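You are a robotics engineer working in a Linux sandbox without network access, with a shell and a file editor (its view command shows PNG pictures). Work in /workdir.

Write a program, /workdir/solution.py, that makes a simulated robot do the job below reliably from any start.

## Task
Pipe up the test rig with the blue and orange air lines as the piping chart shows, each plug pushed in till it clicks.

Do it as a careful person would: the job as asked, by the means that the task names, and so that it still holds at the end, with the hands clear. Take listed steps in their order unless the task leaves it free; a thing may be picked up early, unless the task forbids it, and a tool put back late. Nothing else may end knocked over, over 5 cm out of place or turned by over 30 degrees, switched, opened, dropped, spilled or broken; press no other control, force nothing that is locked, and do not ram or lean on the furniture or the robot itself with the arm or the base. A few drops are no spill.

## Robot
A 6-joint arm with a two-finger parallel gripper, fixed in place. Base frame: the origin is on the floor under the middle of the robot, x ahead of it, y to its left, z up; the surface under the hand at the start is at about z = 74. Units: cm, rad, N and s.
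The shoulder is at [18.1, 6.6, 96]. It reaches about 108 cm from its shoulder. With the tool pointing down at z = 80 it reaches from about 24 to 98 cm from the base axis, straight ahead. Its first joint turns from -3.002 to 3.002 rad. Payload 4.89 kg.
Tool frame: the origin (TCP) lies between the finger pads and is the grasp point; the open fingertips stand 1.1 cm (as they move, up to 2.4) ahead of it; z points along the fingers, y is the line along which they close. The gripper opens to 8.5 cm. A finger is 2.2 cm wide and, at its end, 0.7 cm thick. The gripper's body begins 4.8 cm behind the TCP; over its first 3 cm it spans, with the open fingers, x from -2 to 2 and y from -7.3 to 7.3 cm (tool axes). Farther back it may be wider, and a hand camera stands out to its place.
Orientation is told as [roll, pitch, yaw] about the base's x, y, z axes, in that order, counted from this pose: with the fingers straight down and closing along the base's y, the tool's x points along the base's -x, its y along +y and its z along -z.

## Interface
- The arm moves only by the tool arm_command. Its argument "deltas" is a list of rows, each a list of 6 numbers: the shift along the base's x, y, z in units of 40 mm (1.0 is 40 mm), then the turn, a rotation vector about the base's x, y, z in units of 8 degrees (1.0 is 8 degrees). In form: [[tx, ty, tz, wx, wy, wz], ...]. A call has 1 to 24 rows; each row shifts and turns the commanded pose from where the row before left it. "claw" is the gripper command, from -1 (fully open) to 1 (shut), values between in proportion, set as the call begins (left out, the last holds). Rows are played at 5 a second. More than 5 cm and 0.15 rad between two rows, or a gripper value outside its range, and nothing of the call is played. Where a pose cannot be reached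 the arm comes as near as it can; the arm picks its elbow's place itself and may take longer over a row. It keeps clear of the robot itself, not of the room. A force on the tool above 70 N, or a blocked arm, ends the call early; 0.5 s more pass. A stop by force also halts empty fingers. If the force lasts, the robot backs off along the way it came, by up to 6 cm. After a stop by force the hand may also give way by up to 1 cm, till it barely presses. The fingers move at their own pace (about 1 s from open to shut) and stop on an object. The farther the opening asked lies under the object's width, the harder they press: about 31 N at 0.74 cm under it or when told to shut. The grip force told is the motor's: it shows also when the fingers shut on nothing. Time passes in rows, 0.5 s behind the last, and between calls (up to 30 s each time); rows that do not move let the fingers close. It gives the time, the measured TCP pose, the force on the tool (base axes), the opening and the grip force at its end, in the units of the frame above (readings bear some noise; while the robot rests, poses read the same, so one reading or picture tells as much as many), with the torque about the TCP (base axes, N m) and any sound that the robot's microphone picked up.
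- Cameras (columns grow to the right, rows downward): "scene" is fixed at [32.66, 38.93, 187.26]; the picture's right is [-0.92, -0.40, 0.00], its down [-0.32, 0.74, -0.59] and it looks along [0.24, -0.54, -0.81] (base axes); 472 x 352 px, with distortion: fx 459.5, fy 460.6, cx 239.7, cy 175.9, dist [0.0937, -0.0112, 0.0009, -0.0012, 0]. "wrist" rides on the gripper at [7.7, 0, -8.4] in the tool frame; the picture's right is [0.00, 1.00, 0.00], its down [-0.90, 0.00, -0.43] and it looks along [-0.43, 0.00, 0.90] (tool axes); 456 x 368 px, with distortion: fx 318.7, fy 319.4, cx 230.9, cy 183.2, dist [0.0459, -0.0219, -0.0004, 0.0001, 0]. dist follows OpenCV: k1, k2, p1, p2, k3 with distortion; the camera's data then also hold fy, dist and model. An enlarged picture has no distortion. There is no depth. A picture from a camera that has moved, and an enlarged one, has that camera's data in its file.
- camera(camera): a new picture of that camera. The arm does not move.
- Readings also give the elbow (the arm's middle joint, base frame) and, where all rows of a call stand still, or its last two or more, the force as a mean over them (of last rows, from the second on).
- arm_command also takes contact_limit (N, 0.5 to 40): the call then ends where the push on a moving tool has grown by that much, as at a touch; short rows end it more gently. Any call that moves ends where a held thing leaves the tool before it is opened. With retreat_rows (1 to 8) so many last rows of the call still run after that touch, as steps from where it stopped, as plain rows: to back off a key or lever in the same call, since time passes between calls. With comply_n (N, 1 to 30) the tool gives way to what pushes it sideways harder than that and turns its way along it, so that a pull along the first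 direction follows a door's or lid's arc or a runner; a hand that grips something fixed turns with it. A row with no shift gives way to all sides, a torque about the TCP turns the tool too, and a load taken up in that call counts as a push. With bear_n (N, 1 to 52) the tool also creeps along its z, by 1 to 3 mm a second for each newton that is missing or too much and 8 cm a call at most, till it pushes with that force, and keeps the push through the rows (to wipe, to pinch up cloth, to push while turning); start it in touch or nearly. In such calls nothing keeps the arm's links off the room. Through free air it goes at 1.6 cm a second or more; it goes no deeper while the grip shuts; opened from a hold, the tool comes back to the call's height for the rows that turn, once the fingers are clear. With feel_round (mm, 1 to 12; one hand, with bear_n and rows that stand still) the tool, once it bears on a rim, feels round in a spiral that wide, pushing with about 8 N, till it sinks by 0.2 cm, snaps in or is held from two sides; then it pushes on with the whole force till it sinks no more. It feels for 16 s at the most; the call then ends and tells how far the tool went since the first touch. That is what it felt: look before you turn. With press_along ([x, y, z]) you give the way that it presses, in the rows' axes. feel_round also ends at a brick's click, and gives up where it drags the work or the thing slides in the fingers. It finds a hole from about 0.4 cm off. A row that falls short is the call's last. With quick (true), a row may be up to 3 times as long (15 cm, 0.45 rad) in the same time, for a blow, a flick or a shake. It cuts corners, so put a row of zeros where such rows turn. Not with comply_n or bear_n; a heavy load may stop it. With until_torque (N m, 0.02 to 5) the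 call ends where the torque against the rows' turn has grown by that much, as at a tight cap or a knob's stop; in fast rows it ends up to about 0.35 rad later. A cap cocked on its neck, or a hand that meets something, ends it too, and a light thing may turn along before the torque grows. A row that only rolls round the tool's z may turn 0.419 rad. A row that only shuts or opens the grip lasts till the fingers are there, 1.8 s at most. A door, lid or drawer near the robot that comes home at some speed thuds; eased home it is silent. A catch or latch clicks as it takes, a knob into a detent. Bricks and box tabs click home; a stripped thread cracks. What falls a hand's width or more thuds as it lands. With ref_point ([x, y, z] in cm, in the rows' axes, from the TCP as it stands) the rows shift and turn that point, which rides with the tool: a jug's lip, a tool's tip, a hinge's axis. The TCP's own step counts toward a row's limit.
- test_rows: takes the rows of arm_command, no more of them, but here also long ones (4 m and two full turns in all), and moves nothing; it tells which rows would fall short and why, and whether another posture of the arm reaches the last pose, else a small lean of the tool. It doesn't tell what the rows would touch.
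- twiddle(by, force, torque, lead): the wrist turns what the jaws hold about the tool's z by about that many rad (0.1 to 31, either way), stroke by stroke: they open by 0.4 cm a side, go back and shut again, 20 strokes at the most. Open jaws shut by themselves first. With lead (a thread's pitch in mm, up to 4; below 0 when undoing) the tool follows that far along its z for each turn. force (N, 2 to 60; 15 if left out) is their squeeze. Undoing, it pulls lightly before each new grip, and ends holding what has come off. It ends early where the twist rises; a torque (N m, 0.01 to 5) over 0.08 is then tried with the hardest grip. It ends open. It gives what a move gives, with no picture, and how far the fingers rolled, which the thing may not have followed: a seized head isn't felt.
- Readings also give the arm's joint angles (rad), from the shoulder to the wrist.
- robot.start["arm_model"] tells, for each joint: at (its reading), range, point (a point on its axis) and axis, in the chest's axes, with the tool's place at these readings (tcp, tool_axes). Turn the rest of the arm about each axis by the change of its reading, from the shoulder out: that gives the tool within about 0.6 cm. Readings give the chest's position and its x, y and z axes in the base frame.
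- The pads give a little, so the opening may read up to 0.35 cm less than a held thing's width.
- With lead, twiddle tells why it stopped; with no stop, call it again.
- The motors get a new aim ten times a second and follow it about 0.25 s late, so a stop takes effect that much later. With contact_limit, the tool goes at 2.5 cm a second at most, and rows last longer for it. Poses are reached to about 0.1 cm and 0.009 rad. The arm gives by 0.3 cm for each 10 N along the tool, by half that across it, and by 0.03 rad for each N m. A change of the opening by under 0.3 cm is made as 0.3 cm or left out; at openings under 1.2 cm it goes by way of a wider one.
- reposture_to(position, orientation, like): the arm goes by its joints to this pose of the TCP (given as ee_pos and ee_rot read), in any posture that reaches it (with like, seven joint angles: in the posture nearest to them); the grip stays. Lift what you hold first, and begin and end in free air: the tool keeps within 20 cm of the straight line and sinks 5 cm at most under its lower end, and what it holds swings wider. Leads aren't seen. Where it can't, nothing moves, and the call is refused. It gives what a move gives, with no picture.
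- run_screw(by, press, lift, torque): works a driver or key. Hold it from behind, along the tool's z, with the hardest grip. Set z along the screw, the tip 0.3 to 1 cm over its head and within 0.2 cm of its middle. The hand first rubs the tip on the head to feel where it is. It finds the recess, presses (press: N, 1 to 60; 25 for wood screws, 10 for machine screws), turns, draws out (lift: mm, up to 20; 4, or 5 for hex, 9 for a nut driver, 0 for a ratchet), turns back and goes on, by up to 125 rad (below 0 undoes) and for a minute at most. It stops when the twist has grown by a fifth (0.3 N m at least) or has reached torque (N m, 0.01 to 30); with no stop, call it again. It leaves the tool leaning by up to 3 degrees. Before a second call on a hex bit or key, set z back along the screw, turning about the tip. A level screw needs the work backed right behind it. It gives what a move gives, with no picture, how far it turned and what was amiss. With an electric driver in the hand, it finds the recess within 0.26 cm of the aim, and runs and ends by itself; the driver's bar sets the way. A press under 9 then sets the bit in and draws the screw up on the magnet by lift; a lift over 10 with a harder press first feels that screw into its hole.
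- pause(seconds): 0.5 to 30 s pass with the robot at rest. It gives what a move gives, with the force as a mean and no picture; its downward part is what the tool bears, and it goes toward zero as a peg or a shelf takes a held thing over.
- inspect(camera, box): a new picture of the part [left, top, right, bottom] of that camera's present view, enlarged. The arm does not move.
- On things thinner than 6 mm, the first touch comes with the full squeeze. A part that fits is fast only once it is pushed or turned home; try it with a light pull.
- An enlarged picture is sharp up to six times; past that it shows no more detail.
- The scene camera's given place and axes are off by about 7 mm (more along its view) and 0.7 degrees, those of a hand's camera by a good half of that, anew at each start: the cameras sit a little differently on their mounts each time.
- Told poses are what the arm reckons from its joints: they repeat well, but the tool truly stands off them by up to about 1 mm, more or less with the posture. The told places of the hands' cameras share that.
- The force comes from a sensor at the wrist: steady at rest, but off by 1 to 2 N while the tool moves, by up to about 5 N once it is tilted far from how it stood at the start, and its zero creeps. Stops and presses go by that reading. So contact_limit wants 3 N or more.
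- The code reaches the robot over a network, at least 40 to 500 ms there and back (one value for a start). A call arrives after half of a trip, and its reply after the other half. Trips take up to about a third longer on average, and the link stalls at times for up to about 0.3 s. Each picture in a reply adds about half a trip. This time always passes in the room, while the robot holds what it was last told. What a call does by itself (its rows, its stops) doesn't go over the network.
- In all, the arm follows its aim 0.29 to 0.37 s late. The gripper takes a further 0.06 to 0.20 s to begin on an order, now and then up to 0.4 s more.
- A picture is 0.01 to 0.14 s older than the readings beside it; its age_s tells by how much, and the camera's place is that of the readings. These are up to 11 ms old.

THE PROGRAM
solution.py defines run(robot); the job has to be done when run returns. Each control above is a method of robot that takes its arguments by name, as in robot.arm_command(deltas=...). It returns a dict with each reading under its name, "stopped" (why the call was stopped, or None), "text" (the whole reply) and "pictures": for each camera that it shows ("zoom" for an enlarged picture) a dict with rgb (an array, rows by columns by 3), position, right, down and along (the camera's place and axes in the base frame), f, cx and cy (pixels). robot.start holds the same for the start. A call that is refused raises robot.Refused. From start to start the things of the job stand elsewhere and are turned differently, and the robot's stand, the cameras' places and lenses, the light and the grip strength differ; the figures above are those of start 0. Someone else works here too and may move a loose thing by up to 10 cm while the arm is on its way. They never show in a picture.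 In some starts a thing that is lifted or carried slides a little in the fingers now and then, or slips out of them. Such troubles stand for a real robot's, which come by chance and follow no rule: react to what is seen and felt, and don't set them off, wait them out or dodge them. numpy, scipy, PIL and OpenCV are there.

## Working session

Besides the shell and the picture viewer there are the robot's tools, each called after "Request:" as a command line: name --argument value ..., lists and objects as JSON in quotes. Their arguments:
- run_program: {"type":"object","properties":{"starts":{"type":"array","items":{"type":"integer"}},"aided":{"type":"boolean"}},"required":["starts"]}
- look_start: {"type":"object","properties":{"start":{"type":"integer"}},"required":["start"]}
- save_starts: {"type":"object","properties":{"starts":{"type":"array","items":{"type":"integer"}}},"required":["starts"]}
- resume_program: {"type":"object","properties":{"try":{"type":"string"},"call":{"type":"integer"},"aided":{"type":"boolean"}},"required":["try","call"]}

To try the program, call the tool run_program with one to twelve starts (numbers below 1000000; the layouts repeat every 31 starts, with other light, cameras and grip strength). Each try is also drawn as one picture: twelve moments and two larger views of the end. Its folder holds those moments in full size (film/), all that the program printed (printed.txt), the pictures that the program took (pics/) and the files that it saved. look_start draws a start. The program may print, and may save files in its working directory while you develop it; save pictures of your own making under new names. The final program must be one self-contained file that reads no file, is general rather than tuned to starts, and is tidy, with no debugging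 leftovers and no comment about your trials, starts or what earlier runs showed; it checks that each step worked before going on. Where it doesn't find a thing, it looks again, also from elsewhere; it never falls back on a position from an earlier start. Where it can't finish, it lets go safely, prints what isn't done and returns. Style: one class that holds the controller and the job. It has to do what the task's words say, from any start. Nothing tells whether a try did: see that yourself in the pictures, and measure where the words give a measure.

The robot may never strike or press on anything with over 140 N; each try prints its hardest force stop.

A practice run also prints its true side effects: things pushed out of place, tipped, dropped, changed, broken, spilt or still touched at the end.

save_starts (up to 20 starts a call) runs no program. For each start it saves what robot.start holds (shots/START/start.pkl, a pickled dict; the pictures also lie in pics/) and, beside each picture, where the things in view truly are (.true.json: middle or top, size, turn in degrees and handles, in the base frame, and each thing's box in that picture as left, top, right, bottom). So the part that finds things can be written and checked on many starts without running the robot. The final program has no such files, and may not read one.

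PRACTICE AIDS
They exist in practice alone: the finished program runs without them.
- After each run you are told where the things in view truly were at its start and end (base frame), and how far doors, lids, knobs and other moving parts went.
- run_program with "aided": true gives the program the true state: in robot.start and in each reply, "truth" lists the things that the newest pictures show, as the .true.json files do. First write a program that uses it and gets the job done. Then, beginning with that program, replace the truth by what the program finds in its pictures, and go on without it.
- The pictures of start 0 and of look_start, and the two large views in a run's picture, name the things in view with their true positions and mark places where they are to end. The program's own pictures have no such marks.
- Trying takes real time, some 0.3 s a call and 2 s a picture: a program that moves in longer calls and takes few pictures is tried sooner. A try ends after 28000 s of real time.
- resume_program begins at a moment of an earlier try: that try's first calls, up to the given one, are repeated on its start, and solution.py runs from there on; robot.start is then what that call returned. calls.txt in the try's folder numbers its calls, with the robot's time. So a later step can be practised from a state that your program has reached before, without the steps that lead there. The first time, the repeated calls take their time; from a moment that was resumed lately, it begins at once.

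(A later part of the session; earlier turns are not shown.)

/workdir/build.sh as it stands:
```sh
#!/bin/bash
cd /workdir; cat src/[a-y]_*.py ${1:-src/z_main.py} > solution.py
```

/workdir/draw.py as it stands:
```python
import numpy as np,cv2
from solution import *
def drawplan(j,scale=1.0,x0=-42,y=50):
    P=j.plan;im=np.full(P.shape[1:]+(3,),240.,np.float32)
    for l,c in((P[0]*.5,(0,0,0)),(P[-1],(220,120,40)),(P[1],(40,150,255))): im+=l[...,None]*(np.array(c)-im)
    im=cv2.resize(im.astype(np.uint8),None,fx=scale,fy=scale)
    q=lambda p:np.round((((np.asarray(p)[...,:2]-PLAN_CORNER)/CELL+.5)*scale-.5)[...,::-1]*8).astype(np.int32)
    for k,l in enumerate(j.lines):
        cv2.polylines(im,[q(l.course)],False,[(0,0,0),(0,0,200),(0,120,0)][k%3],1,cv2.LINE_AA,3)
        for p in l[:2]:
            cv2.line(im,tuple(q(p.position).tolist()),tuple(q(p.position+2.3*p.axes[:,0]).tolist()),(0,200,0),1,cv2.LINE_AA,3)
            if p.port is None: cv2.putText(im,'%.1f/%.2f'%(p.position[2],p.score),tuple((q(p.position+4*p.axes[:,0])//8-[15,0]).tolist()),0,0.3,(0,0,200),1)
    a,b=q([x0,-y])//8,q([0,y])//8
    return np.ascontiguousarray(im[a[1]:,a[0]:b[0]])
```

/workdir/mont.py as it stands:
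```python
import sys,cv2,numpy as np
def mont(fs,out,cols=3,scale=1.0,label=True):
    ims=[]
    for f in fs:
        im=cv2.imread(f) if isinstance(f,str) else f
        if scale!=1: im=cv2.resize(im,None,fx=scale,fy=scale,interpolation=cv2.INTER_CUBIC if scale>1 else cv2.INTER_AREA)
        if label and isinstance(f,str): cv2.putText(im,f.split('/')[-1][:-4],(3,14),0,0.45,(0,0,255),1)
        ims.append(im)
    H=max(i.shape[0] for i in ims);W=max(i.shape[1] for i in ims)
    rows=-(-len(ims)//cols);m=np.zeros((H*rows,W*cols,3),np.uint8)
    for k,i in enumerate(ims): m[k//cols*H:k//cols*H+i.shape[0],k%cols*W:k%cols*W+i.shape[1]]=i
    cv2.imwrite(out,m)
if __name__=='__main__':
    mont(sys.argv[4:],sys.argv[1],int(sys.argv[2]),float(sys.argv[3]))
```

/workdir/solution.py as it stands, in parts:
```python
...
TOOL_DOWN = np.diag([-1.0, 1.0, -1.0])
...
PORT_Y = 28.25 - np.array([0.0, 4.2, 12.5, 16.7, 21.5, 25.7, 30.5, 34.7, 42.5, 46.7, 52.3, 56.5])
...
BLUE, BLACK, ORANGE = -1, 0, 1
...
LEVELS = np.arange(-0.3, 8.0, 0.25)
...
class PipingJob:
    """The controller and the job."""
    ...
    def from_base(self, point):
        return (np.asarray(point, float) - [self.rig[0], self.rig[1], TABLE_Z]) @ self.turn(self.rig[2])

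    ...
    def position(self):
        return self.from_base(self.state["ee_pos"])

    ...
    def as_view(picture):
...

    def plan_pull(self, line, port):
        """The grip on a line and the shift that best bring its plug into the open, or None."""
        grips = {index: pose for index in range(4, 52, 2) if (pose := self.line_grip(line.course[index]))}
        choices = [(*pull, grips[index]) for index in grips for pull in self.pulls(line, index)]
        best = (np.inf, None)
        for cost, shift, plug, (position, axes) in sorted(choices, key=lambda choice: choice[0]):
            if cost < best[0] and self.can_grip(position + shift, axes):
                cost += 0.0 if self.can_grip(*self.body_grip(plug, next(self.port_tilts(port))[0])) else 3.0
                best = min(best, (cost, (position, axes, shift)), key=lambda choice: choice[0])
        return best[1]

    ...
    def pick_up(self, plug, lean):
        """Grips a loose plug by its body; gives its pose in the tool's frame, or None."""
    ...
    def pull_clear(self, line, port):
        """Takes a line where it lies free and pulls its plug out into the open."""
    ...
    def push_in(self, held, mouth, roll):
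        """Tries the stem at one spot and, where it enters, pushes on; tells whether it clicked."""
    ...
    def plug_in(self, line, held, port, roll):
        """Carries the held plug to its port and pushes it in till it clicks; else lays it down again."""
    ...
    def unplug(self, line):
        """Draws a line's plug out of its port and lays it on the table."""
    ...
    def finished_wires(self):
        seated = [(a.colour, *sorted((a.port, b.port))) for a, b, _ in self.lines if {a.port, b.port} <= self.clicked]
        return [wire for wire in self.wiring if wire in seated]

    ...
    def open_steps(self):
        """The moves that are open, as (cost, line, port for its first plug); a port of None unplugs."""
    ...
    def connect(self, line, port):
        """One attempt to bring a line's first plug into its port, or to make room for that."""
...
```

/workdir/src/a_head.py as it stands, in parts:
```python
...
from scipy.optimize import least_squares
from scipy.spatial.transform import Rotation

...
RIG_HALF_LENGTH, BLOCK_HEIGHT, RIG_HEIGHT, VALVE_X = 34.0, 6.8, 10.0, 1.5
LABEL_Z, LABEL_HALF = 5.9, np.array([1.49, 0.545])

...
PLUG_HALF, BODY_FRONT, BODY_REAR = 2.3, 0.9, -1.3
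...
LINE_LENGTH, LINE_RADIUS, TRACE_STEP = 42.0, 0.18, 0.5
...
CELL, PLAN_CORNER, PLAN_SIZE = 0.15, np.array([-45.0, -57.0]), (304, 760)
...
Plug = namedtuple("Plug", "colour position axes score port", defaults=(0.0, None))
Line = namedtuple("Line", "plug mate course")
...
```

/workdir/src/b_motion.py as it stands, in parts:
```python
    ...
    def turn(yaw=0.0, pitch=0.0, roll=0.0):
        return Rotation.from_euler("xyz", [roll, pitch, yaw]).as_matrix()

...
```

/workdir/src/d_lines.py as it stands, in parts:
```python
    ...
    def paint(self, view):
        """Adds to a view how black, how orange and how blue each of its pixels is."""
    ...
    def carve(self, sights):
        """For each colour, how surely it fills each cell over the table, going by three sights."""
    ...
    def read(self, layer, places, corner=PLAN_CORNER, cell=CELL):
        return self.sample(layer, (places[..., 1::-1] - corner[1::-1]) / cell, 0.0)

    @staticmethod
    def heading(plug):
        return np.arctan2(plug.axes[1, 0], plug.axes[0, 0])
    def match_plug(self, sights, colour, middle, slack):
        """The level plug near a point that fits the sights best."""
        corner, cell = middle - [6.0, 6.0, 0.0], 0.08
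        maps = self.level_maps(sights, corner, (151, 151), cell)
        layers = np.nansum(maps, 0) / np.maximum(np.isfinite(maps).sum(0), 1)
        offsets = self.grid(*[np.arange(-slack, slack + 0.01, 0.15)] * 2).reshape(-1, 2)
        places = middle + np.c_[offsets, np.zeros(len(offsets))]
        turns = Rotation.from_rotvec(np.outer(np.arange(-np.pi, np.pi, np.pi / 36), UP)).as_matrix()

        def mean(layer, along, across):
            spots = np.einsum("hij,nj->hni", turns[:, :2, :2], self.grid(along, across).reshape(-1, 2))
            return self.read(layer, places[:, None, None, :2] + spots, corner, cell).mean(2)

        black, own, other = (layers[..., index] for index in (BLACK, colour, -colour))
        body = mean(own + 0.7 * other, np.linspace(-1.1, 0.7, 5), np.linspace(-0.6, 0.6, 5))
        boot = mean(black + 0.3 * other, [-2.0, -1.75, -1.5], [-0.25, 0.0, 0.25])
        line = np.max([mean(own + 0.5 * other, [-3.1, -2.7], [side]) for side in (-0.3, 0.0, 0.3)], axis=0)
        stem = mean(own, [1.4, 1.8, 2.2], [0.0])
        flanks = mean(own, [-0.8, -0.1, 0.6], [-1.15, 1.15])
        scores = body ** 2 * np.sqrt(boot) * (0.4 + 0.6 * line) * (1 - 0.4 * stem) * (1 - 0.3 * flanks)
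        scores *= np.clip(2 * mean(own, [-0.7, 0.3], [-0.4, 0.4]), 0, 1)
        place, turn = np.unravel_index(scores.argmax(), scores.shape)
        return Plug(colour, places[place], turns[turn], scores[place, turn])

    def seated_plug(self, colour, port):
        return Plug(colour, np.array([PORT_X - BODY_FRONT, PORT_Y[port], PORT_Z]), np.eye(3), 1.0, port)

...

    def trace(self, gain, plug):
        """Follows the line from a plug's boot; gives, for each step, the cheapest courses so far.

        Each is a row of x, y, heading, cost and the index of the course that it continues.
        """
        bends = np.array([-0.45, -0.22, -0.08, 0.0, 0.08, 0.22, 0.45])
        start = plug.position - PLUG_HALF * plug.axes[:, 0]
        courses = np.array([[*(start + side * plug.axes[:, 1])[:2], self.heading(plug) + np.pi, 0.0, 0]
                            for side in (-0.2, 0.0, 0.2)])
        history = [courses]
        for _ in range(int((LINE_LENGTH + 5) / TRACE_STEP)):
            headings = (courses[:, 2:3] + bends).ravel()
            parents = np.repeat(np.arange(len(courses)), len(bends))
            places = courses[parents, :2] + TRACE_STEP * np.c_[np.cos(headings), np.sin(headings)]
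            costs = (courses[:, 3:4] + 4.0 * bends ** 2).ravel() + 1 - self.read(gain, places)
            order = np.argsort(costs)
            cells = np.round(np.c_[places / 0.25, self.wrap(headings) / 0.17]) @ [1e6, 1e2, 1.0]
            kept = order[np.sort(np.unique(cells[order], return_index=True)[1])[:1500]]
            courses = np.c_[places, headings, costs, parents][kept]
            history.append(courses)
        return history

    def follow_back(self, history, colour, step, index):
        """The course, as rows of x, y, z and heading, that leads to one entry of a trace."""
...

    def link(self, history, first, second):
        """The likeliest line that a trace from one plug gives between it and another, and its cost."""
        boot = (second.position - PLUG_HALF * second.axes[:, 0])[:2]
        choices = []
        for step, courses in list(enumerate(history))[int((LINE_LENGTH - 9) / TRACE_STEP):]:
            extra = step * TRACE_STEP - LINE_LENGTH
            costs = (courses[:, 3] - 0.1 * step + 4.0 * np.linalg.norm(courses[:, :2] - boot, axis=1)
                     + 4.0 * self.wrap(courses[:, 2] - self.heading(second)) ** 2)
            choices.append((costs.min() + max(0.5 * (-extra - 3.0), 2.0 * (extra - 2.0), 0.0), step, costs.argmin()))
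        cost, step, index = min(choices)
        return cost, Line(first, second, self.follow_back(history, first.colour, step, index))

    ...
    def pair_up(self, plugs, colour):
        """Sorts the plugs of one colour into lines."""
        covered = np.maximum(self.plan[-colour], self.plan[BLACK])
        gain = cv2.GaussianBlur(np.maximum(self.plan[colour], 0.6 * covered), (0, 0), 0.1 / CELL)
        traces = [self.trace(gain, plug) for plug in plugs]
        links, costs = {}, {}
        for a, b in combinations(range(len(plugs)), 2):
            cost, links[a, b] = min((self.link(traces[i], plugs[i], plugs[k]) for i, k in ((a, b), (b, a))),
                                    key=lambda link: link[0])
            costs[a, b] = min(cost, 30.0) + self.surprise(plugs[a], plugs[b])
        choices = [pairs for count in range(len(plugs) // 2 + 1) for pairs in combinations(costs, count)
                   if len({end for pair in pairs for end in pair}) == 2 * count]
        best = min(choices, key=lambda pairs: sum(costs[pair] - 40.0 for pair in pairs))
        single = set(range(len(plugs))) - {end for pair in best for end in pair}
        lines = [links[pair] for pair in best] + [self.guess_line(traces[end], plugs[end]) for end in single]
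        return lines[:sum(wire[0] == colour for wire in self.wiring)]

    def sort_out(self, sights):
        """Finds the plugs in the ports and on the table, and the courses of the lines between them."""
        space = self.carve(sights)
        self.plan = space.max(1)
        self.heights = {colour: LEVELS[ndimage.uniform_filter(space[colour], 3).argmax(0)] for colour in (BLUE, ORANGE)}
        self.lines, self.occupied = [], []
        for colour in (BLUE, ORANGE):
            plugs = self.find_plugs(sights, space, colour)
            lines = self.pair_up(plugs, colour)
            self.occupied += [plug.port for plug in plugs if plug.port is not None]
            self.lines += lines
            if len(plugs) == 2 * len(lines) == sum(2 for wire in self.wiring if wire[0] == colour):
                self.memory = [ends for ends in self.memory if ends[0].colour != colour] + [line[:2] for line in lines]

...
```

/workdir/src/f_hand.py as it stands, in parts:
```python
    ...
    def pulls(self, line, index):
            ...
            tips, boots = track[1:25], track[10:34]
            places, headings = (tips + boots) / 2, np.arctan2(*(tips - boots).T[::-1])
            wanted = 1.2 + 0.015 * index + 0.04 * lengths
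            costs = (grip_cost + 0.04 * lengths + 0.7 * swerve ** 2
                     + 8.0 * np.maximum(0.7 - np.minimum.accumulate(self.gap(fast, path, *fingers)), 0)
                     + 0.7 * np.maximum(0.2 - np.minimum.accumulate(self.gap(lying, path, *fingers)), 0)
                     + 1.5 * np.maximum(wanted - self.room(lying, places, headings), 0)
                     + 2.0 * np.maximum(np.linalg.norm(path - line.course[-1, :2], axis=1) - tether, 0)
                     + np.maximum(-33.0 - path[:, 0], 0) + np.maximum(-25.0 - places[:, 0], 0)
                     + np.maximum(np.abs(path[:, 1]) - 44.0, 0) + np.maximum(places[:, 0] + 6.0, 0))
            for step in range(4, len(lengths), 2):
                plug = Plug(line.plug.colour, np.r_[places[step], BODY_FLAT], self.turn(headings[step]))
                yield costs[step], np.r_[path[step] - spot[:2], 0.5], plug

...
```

View /workdir/v/a.png

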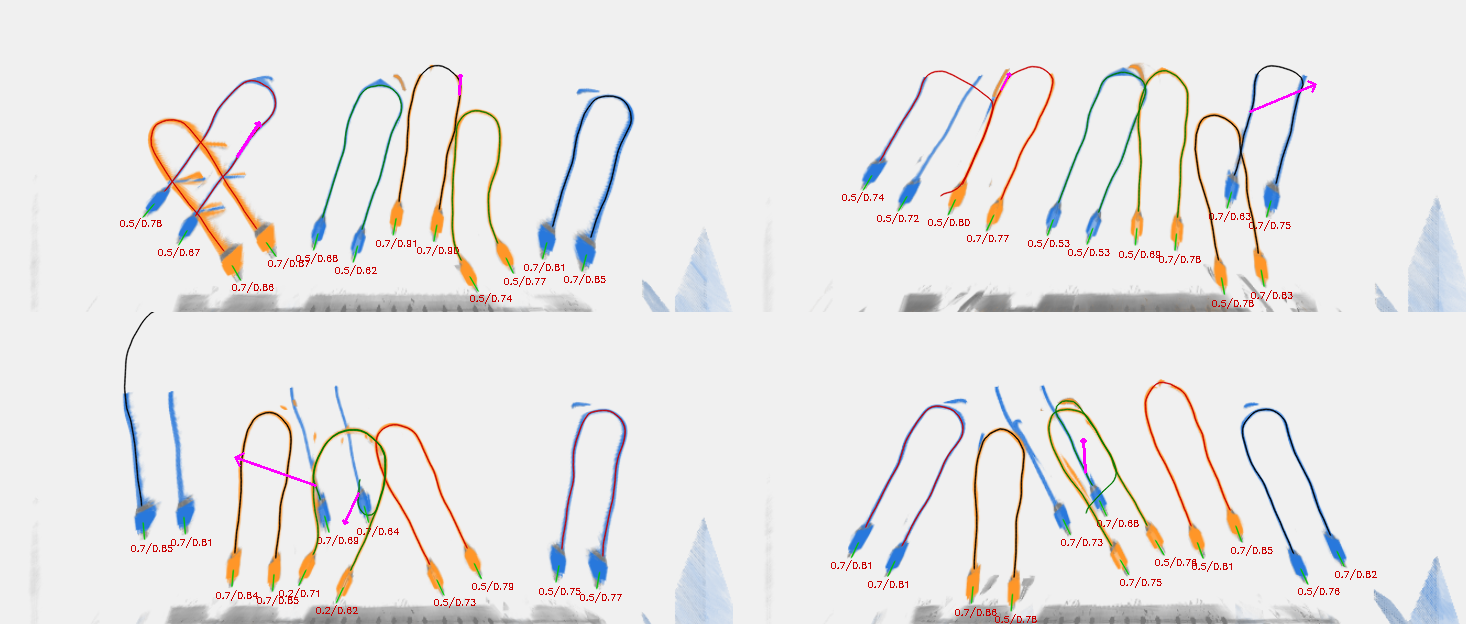

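```bash
cd /workdir && python3 - <<'E'
s=open('/workdir/src/d_lines.py').read()
def rep(x,y):
    global s
    assert x in s,x
    s=s.replace(x,y)
rep("np.linspace(-1.1, 0.7, 5)","np.linspace(-0.9, 0.9, 5)")
rep("[-2.0, -1.75, -1.5], [-0.25","[-1.85, -1.6, -1.35], [-0.25")
rep("[1.4, 1.8, 2.2]","[1.6, 1.9, 2.2]")
rep("def trace(self, gain, plug):","def trace(self, gain, plug, length):")
rep("range(int((LINE_LENGTH + 5) / TRACE_STEP))","range(int(length / TRACE_STEP))")
a=s.index("    def link(");b=s.index("    @staticmethod\n    def reversed_line")
s=s[:a]+'''    def link(self, first, second, outward, inward):
        """The likeliest line between two plugs, where the traces from both meet half way, and its cost."""
        def features(courses, sense, costs):
            return np.c_[2.0 * courses[:, :2], sense * np.cos(courses[:, 2]), sense * np.sin(courses[:, 2]), np.sqrt(costs)]

        half = int(LINE_LENGTH / 2 / TRACE_STEP)
        entries = np.array([(step, index) for step in range(half - 16, len(inward)) for index in range(len(inward[step]))])
        courses, extra = np.vstack(inward[half - 16:]), (entries[:, 0] - half) * TRACE_STEP
        costs = courses[:, 3] + np.maximum(-0.2 * extra, 0) + np.maximum(0.5 * (-extra - 3.0), 2.0 * (extra - 2.0)).clip(0)
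        distances, nearest = KDTree(features(courses, -2.5, costs)).query(features(outward[half], 2.5, 0 * outward[half][:, 3]))
        costs = outward[half][:, 3] + distances ** 2 - 0.2 * half
        near = self.follow_back(outward, first.colour, half, costs.argmin())
        far = self.follow_back(inward, first.colour, *entries[nearest[costs.argmin()]])[-2::-1]
        course = np.vstack([near, far + [0.0, 0.0, 0.0, np.pi]])
        course[:, 3] = np.unwrap(course[:, 3])
        return costs.min(), Line(first, second, course)

    def guess_line(self, gain, plug):
        """The line of a plug whose mate does not show: that is taken to lie where the trace ends."""
        history = self.trace(gain, plug, LINE_LENGTH)
        course = self.follow_back(history, plug.colour, len(history) - 1, 0)
        axes = self.turn(course[-1, 3])
        return Line(plug, Plug(plug.colour, course[-1, :3] + PLUG_HALF * axes[:, 0], axes), course)

'''+s[b:]
rep("0.6 * covered","0.35 * covered")
rep("""        traces = [self.trace(gain, plug) for plug in plugs]
""","""        gain[:int((TABLE_FRONT - PLAN_CORNER[0]) / CELL)].clip(0.5, out=gain[:int((TABLE_FRONT - PLAN_CORNER[0]) / CELL)])
        traces = [self.trace(gain, plug, LINE_LENGTH / 2 + 5.0) for plug in plugs]
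""".replace("gain[:int((TABLE_FRONT - PLAN_CORNER[0]) / CELL)].clip(0.5, out=gain[:int((TABLE_FRONT - PLAN_CORNER[0]) / CELL)])","gain[PLAN_CORNER[0] + CELL * np.arange(len(gain)) < TABLE_FRONT] += 0.4\n        gain = np.minimum(gain, 1.0)"))
rep("""            cost, links[a, b] = min((self.link(traces[i], plugs[i], plugs[k]) for i, k in ((a, b), (b, a))),
                                    key=lambda link: link[0])
""","""            cost, links[a, b] = self.link(plugs[a], plugs[b], traces[a], traces[b])
""")
rep("self.guess_line(traces[end], plugs[end])","self.guess_line(gain, plugs[end])")
open('/workdir/src/d_lines.py','w').write(s)
s=open('/workdir/src/a_head.py').read()
rep("from scipy.spatial.transform","from scipy.spatial import KDTree\nfrom scipy.spatial.transform")
rep("LABEL_Z, LABEL_HALF","TABLE_FRONT = -33.0\nLABEL_Z, LABEL_HALF")
open('/workdir/src/a_head.py','w').write(s)
s=open('/workdir/src/f_hand.py').read()
rep("< 1.72","< 1.8")
rep("np.maximum(-33.0 - path[:, 0], 0) + np.maximum(-25.0 - places[:, 0], 0)","np.maximum(TABLE_FRONT - path[:, 0], 0) + np.maximum(TABLE_FRONT + 8.0 - places[:, 0], 0)")
open('/workdir/src/f_hand.py','w').write(s)
E
./build.sh && time python3 t9.py
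```

```text
[ 0.17  0.02 -0.1 ] [0.33 0.22 0.25] [43.0, 43.5, 43.0, 42.5, 42.0, 42.5] [np.float64(0.7), np.float64(1.5), np.float64(0.5), np.float64(0.6), np.float64(0.6), np.float64(2.2)]
[(-14, -19, (7, 10)), (9, 4, (3, 9)), (30, 25, (0, 4)), (19, 14, (1, 5)), (-1, -7, (2, 8)), (-24, -29, (6, 11))] 0.027203798294067383
[-10.95 -24.45   0.45] -0.2110403540668991 0.139021635055542
[-11.55   9.45   0.7 ] -0.26317935505317425 0.13735437393188477
[ 0.   -0.   -0.13] [0.13 0.13 0.25] [39.0, 42.5, 43.0, 42.5, 42.5, 42.5] [np.float64(0.8), np.float64(0.4), np.float64(0.9), np.float64(0.6), np.float64(0.3), np.float64(1.9)]
[(10, 5, (3, 9)), (23, 18, (0, 4)), (22, 16, (1, 5)), (-1, -6, (2, 8)), (-14, -20, (7, 10)), (-26, -31, (6, 11))] 0.025590896606445312
[-16.05  17.85   0.7 ] -0.2978854896793399 0.13358426094055176
[ 0.09  0.05 -0.1 ] [0.23 0.12 0.25] [39.5, 43.0, 38.5, 42.5, 42.5, 42.5] [np.float64(0.6), np.float64(0.5), np.float64(0.7), np.float64(0.5), np.float64(0.5), np.float64(0.7)]
[(-3, -8, (7, 10)), (14, 9, (1, 5)), (0, -6, (2, 8)), (32, 26, (0, 4)), (-13, -18, (3, 9)), (-25, -31, (6, 11))] 0.02497577667236328
[-14.4   -5.85   0.7 ] -1.0870519922261583 0.1442735195159912
[-15.75  -0.45   0.7 ] -0.3006868795323052 0.13638758659362793
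[-0.03  0.14 -0.08] [0.17 0.24 0.25] [43.0, 43.0, 41.5, 42.5, 42.5, 42.5] [np.float64(0.6), np.float64(0.6), np.float64(2.4), np.float64(8.0), np.float64(0.6), np.float64(0.5)]
[(-12, -17, (7, 10)), (8, 3, (3, 9)), (18, 13, (1, 5)), (0, -5, (2, 8)), (32, 27, (0, 4)), (-28, -33, (6, 11))] 0.024385929107666016
[-16.5   -0.15   0.7 ] -0.5202685902180139 0.13500618934631348
real	0m20.579s
user	0m20.163s
sys	0m1.093s
```

View /workdir/v/a.png

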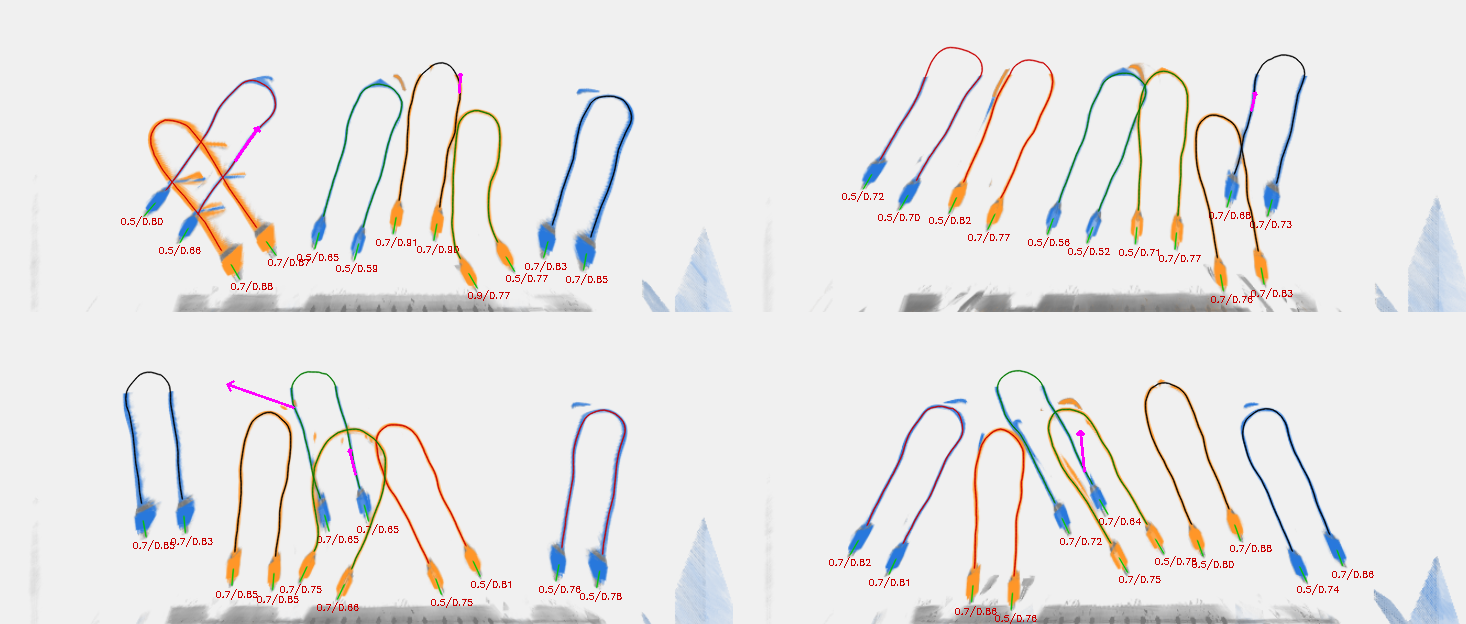

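```bash
cd /workdir && df -h . | tail -1 && python3 - <<'E'
s=open('/workdir/src/d_lines.py').read()
def rep(x,y):
    global s
    assert x in s,x
    s=s.replace(x,y)
rep("""        self.heights = {colour: LEVELS[ndimage.uniform_filter(space[colour], 3).argmax(0)] for colour in (BLUE, ORANGE)}
""","""        self.heights = LEVELS[(ndimage.uniform_filter(space, (1, 3, 3, 3)) - 0.015 * LEVELS[:, None, None]).argmax(1)]
""")
open('/workdir/src/d_lines.py','w').write(s)
E
cat > src/z_dev.py <<'E'


import pickle, time, traceback
np.set_printoptions(precision=2, suppress=True, linewidth=200)
LOG = open("log.txt", "w")
REC = []
STACK = []


def brief(x):
    if isinstance(x, Plug):
        e = Rotation.from_matrix(x.axes if np.linalg.norm(x.position[:2]) > 1.5 else TOOL_DOWN @ x.axes).as_euler("xyz")
        return "<%s %s rpy(%.3f %.3f %.3f) s%.2f%s>" % ("B" if x.colour < 0 else "O", x.position, *e, x.score, "" if x.port is None else " p%d" % x.port)
    if isinstance(x, Line):
        return "L" + brief(x.plug)
    if isinstance(x, SimpleNamespace) or isinstance(x, np.ndarray) and x.size > 3:
        return "."
    if isinstance(x, (tuple, list)):
        return "(" + ", ".join(map(brief, x)) + ")"
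    if isinstance(x, (float, np.floating)):
        return "%.2f" % x
    return str(x).replace("\n", "")[:60]


def plain(x):
    if isinstance(x, Plug):
        return ("Plug", *x)
    if isinstance(x, Line):
        return ("Line", plain(x.plug), plain(x.mate), x.course)
    if isinstance(x, (tuple, list)):
        return [plain(y) for y in x]
    return None if isinstance(x, SimpleNamespace) else x


class Spy:
    def __init__(s, robot):
        s.r, s.start, s.Refused, s.n, s.pic, s.job = robot, robot.start, robot.Refused, 0, 0, None

    def __getattr__(s, name):
        def call(**k):
            r = getattr(s.r, name)(**k)
            s.n += 1
            if name in ("camera", "inspect"):
                pic = dict(list(r["pictures"].values())[0])
                pic["rgb"] = cv2.imencode(".png", np.asarray(pic["rgb"], np.uint8))[1]
                REC.append(dict(kind="picture", n=s.n, state={a: b for a, b in s.job.state.items() if a not in ("text", "truth", "pictures")},
                                picture=pic, stack=list(STACK), rig=s.job.rig, mount=s.job.mount))
            elif name == "arm_command":
                print("      .%d t%.1f" % (s.n, r["time"]), np.sum(k["deltas"], 0)[:3] * 4, s.job.from_base(r["ee_pos"]), r["ee_rot"], r.get("mean force", r["force"]),
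                      r["gripper_width"], (r["stopped"] or "")[:75], r.get("heard") or "", file=LOG)
            return r
        return call


def watch(name):
    f = getattr(PipingJob, name)

    def g(self, *a, **k):
        STACK.append(name)
        n0, memory = self.robot.n, plain(self.memory)
        try:
            r = f(self, *a, **k)
        finally:
            STACK.pop()
        print("  " * len(STACK) + "%s[%d-%d]" % (name, n0, self.robot.n), brief(a), "->", brief(r), file=LOG)
        if name == "survey":
            print("   lines", [[("p%d" % p.port if p.port is not None else "%s%.0f,%.0f,%.1f" % ("BO"[p.colour > 0], *p.position)) for p in l[:2]] for l in self.lines], file=LOG)
        if name == "find_rig":
            print("   rig", self.rig, self.mount[:3], self.mount[3:] * 1000, file=LOG)
        REC.append(dict(kind=name, n0=n0, n=self.robot.n, args=plain(a), result=plain(r), lines=plain(self.lines), memory=memory, clicked=set(self.clicked)))
        LOG.flush()
        return r
    setattr(PipingJob, name, g)


for _name in "find_rig measure_rig read_wiring survey connect examine pick_up measure_held grip_at measure_port push_in plug_in put_down plan_pull pull_clear unplug".split():
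    if hasattr(PipingJob, _name):
        watch(_name)


def run(robot):
    spy = Spy(robot)
    spy.job = job = PipingJob(spy)
    t = time.time()
    try:
        job.run()
    except Exception:
        traceback.print_exc()
    print("seated", len(job.occupied), "calls", spy.n, "sim", job.state["time"], "real %.0f" % (time.time() - t))
    pickle.dump(REC, open("rec.pkl", "wb"))
    LOG.close()
E
cat > rec.py <<'E'
import pickle,numpy as np,cv2,sys,glob
from types import SimpleNamespace
from solution import *
from draw import drawplan
from mont import mont
np.set_printoptions(precision=2,suppress=True,linewidth=170)
def un(x):
    if isinstance(x,tuple) and len(x) and isinstance(x[0],str):
        return Plug(*x[1:]) if x[0]=='Plug' else Line(un(x[1]),un(x[2]),x[3])
    return [un(y) for y in x] if isinstance(x,list) else x
class Rec:
    def __init__(s,run):
        s.dir=f'runs/{run}'.replace(':','_start');n=int(s.dir.split('start')[1])
        s.R=pickle.load(open(s.dir+'/rec.pkl','rb'));s.pics={r['n']:r for r in s.R if r['kind']=='picture'}
        for r in s.R:
            for k in('args','result','lines','memory'):
                if k in r: r[k]=un(r[k])
        s.j=PipingJob(SimpleNamespace(start=pickle.load(open(f'shots/{n%31}/start.pkl','rb'))))
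        s.j.wiring=[(-1, 0, 4), (-1, 2, 8), (-1, 6, 11), (1, 1, 5), (1, 3, 9), (1, 7, 10)]
    def rgb(s,n): return cv2.imdecode(s.pics[n]['picture']['rgb'],1)
    def view(s,n):
        r=s.pics[n];s.j.state=r['state'];s.j.rig=r['rig'];s.j.mount=r['mount'];return s.j.as_view({**r['picture'],'rgb':s.rgb(n)})
    def img(s,n):
        im=np.ascontiguousarray(s.rgb(n)[...,::-1]);cv2.putText(im,str(n),(3,14),0,0.5,(0,0,255),1);return im
    def of(s,kind): return [r for r in s.R if r['kind']==kind]
    def sights(s,e,last=True):
        ns=[n for n in s.pics if e['n0']<n<=e['n']];ns=ns[-6:] if last else ns[:6]
        return [[s.j.paint(s.view(n)) for n in ns[k:k+2]] for k in(0,2,4)]
    def survey(s,n,redo=False,last=True):
        e=[e for e in s.of('survey') if e['n']<=n][-1];S=s.sights(e,last);j=s.j;j.clicked=e['clicked'];j.memory=[tuple(m) for m in e['memory']]
        if redo: j.sort_out(S)
        else: j.plan=j.carve(S).max(1);j.lines=e['lines'];j.occupied=[p.port for l in j.lines for p in l[:2] if p.port is not None]
        return e
    def plan(s,n,scale=0.75,redo=False):
        e=s.survey(n,redo);im=drawplan(s.j,scale);cv2.putText(im,s.dir[5:]+' '+str(e['n']),(3,12),0,0.4,(0,0,0),1)
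        q=lambda p:tuple(np.round((np.asarray(p)[:2]-[-42,-50])/CELL*scale)[::-1].astype(int).tolist())
        for p in s.of('plan_pull'):
            if p['n']==e['n'] and p['result']: cv2.arrowedLine(im,q(p['result'][0]),q(p['result'][0]+p['result'][2]),(255,0,255),2)
        for p in s.of('connect'):
            if p['n0']==e['n']: cv2.circle(im,q(p['args'][0].plug.position),int(22*scale),(255,0,255),1);cv2.circle(im,q([-1,PORT_Y[p['args'][1]]]),3,(255,0,255),-1)
        return im
if __name__=='__main__':
    r=Rec(sys.argv[1])
    if sys.argv[2]=='plans':
        ns=[int(n) for n in sys.argv[3:]] or [e['n'] for e in r.of('survey')]
        mont([r.plan(n,0.75 if len(ns)>6 else 1.1) for n in ns],'v/a.png',3 if len(ns)>6 else 2)
    else: mont([r.img(int(n)) for n in sys.argv[4:]],'v/a.png',int(sys.argv[2]),float(sys.argv[3]))
E
cat > summ.py <<'E'
import sys,re,glob
for d in sum((sorted(glob.glob(f'runs/{a}*')) for a in sys.argv[1:]),[]):
    print('==',d[5:],open(d+'/printed.txt').read().strip()[-400:]);out=[]
    for l in open(d+'/log.txt'):
        t=l.strip();m=re.match(r'(\w+)\[(\d+)-(\d+)\] (.*) -> (.*)',t)
        if t.startswith('.'):
            if 'stopped' in t or 'left' in t: out.append('STOP'+t.split()[0]+('(HARD)' if 'passed its limit' in t else '(other)' if 'force on the tool' not in t else ''))
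            for s in('pop','thud','crack'):
                if s in t: out.append(s.upper()+t.split()[0])
        elif m:
            k,a,b,args,res=m.groups()
            if k=='examine':
                if res=='None': out.append('gone')
                else:
                    s=re.search(r'\[.* (\S+)\s*\] rpy\((\S+) (\S+) (\S+)\) s(\S+)>',res)
                    if float(s[1])>0.95 or float(s[5])<0.8: out.append(f'seen(z{s[1]} p{s[3]} s{s[5]})')
            if k=='measure_held':
                s=re.search(r'rpy\((\S+) (\S+) (\S+)\) s(\S+)>',res)
                if float(s[4])<0.9 or abs(float(s[2]))>0.2: out.append(f'held@{b}(p{s[2]} s{s[4]})')
            if k=='push_in' and res=='False': out.append('miss@'+b)
            if k=='pick_up' and res=='None': out.append('nopick')
            if k=='plan_pull': out.append('pull' if res!='None' else 'noplan')
            if k=='unplug': out.append(f'unplug@{a}')
            if k=='plug_in' and res!='True': out.append('FAIL')
            if k=='connect': out.append(f'p{args.split(",")[-1].strip(" )")}@{a} |')
            if k=='survey' and int(b)-int(a)>13: out.append('resurvey')
            if k in('find_rig','measure_rig') and res!='True' or k=='read_wiring' and res=='None': out.append(k+':'+res)
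    print(' '.join(out))
E
cat > t10.py <<'E'
# dry run against a kinematic stand-in, to catch slips in the code
import pickle,numpy as np
from solution import *
class Fake:
    Refused=Exception
    def __init__(s): s.start=pickle.load(open('shots/6/start.pkl','rb'));s.s=dict(s.start);s.k=0
    def arm_command(s,deltas,claw=None,**k):
        R=Rotation.from_euler('xyz',s.s['ee_rot']);p=np.array(s.s['ee_pos'])
        assert 0<len(deltas)<=24
        for r in np.array(deltas):
            assert np.linalg.norm(r[:3])*4<5 and np.linalg.norm(r[3:])*np.radians(8)<0.15
            p=p+4*r[:3];R=Rotation.from_rotvec(r[3:]*np.radians(8))*R
        s.s={**s.s,'ee_pos':p,'ee_rot':R.as_euler('xyz'),'gripper_width':s.s['gripper_width'] if claw is None else max((1-claw)*4.25,1.6),'heard':'snap'};return s.s
    def inspect(s,**k):
        z=dict(s.start['pictures']['wrist']);z['dist']=np.zeros(5);return {'pictures':{'zoom':z}}
f=Fake();j=PipingJob(f);j.wiring=[(-1, 0, 4), (-1, 2, 8), (-1, 6, 11), (1, 1, 5), (1, 3, 9), (1, 7, 10)]
j.rig,j.mount,out=pickle.load(open(f'runs/014_start6/s3.pkl','rb'))
j.sort_out([[j.paint(v) for v in s] for s in out[:3]])
st=j.open_steps();print([(round(c,1),p) for c,_,p in st]);_,l,p=min(st,key=lambda s:s[0])
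j.connect(l,p);j.pull_clear(l,p);h=j.pick_up(l.plug,0.1);print(j.plug_in(l,h,p,0.0));print(j.push_in(h,np.array([-.3,0,4.2]),0.1))
j.unplug(l._replace(plug=j.seated_plug(1,3)));j.survey();print(j.lines,j.open_steps(),j.finished_wires())
E
./build.sh && python3 t10.py 2>&1 | cut -c1-300 | tail -12; ./build.sh src/z_dev.py
```

```text
/dev/vda        252G  2.1G   80G   3% /
       [-20.7142589 , -27.80485053,   6.00475895,   5.70518531],
       [-20.28285537, -28.0576172 ,   6.00475895,   5.73718531],
       [-19.85145183, -28.31038387,   5.65662114,   5.75318531],
       [-19.4200483 , -28.56315054,   5.45      ,   5.75318531],
       [-18.98864476, -28.81591721,   5.09774127,   5.75318531],
       [-18.55724123, -29.06868388,   4.87873538,   5.75318531],
       [-18.12583769, -29.32145055,   4.45      ,   5.75318531],
       [-17.69443416, -29.57421722,   4.19850234,   5.75318531],
       [-17.26303062, -29.82698389,   3.7567455 ,   5.76918531],
       [-16.83162709, -30.07975056,   3.45      ,   5.87518531],
       [-16.40022355, -30.33251723,   3.16395051,   5.98118531],
       [-15.95      , -30.55      ,   2.78333333,   5.99718531]])), 11)] []
```

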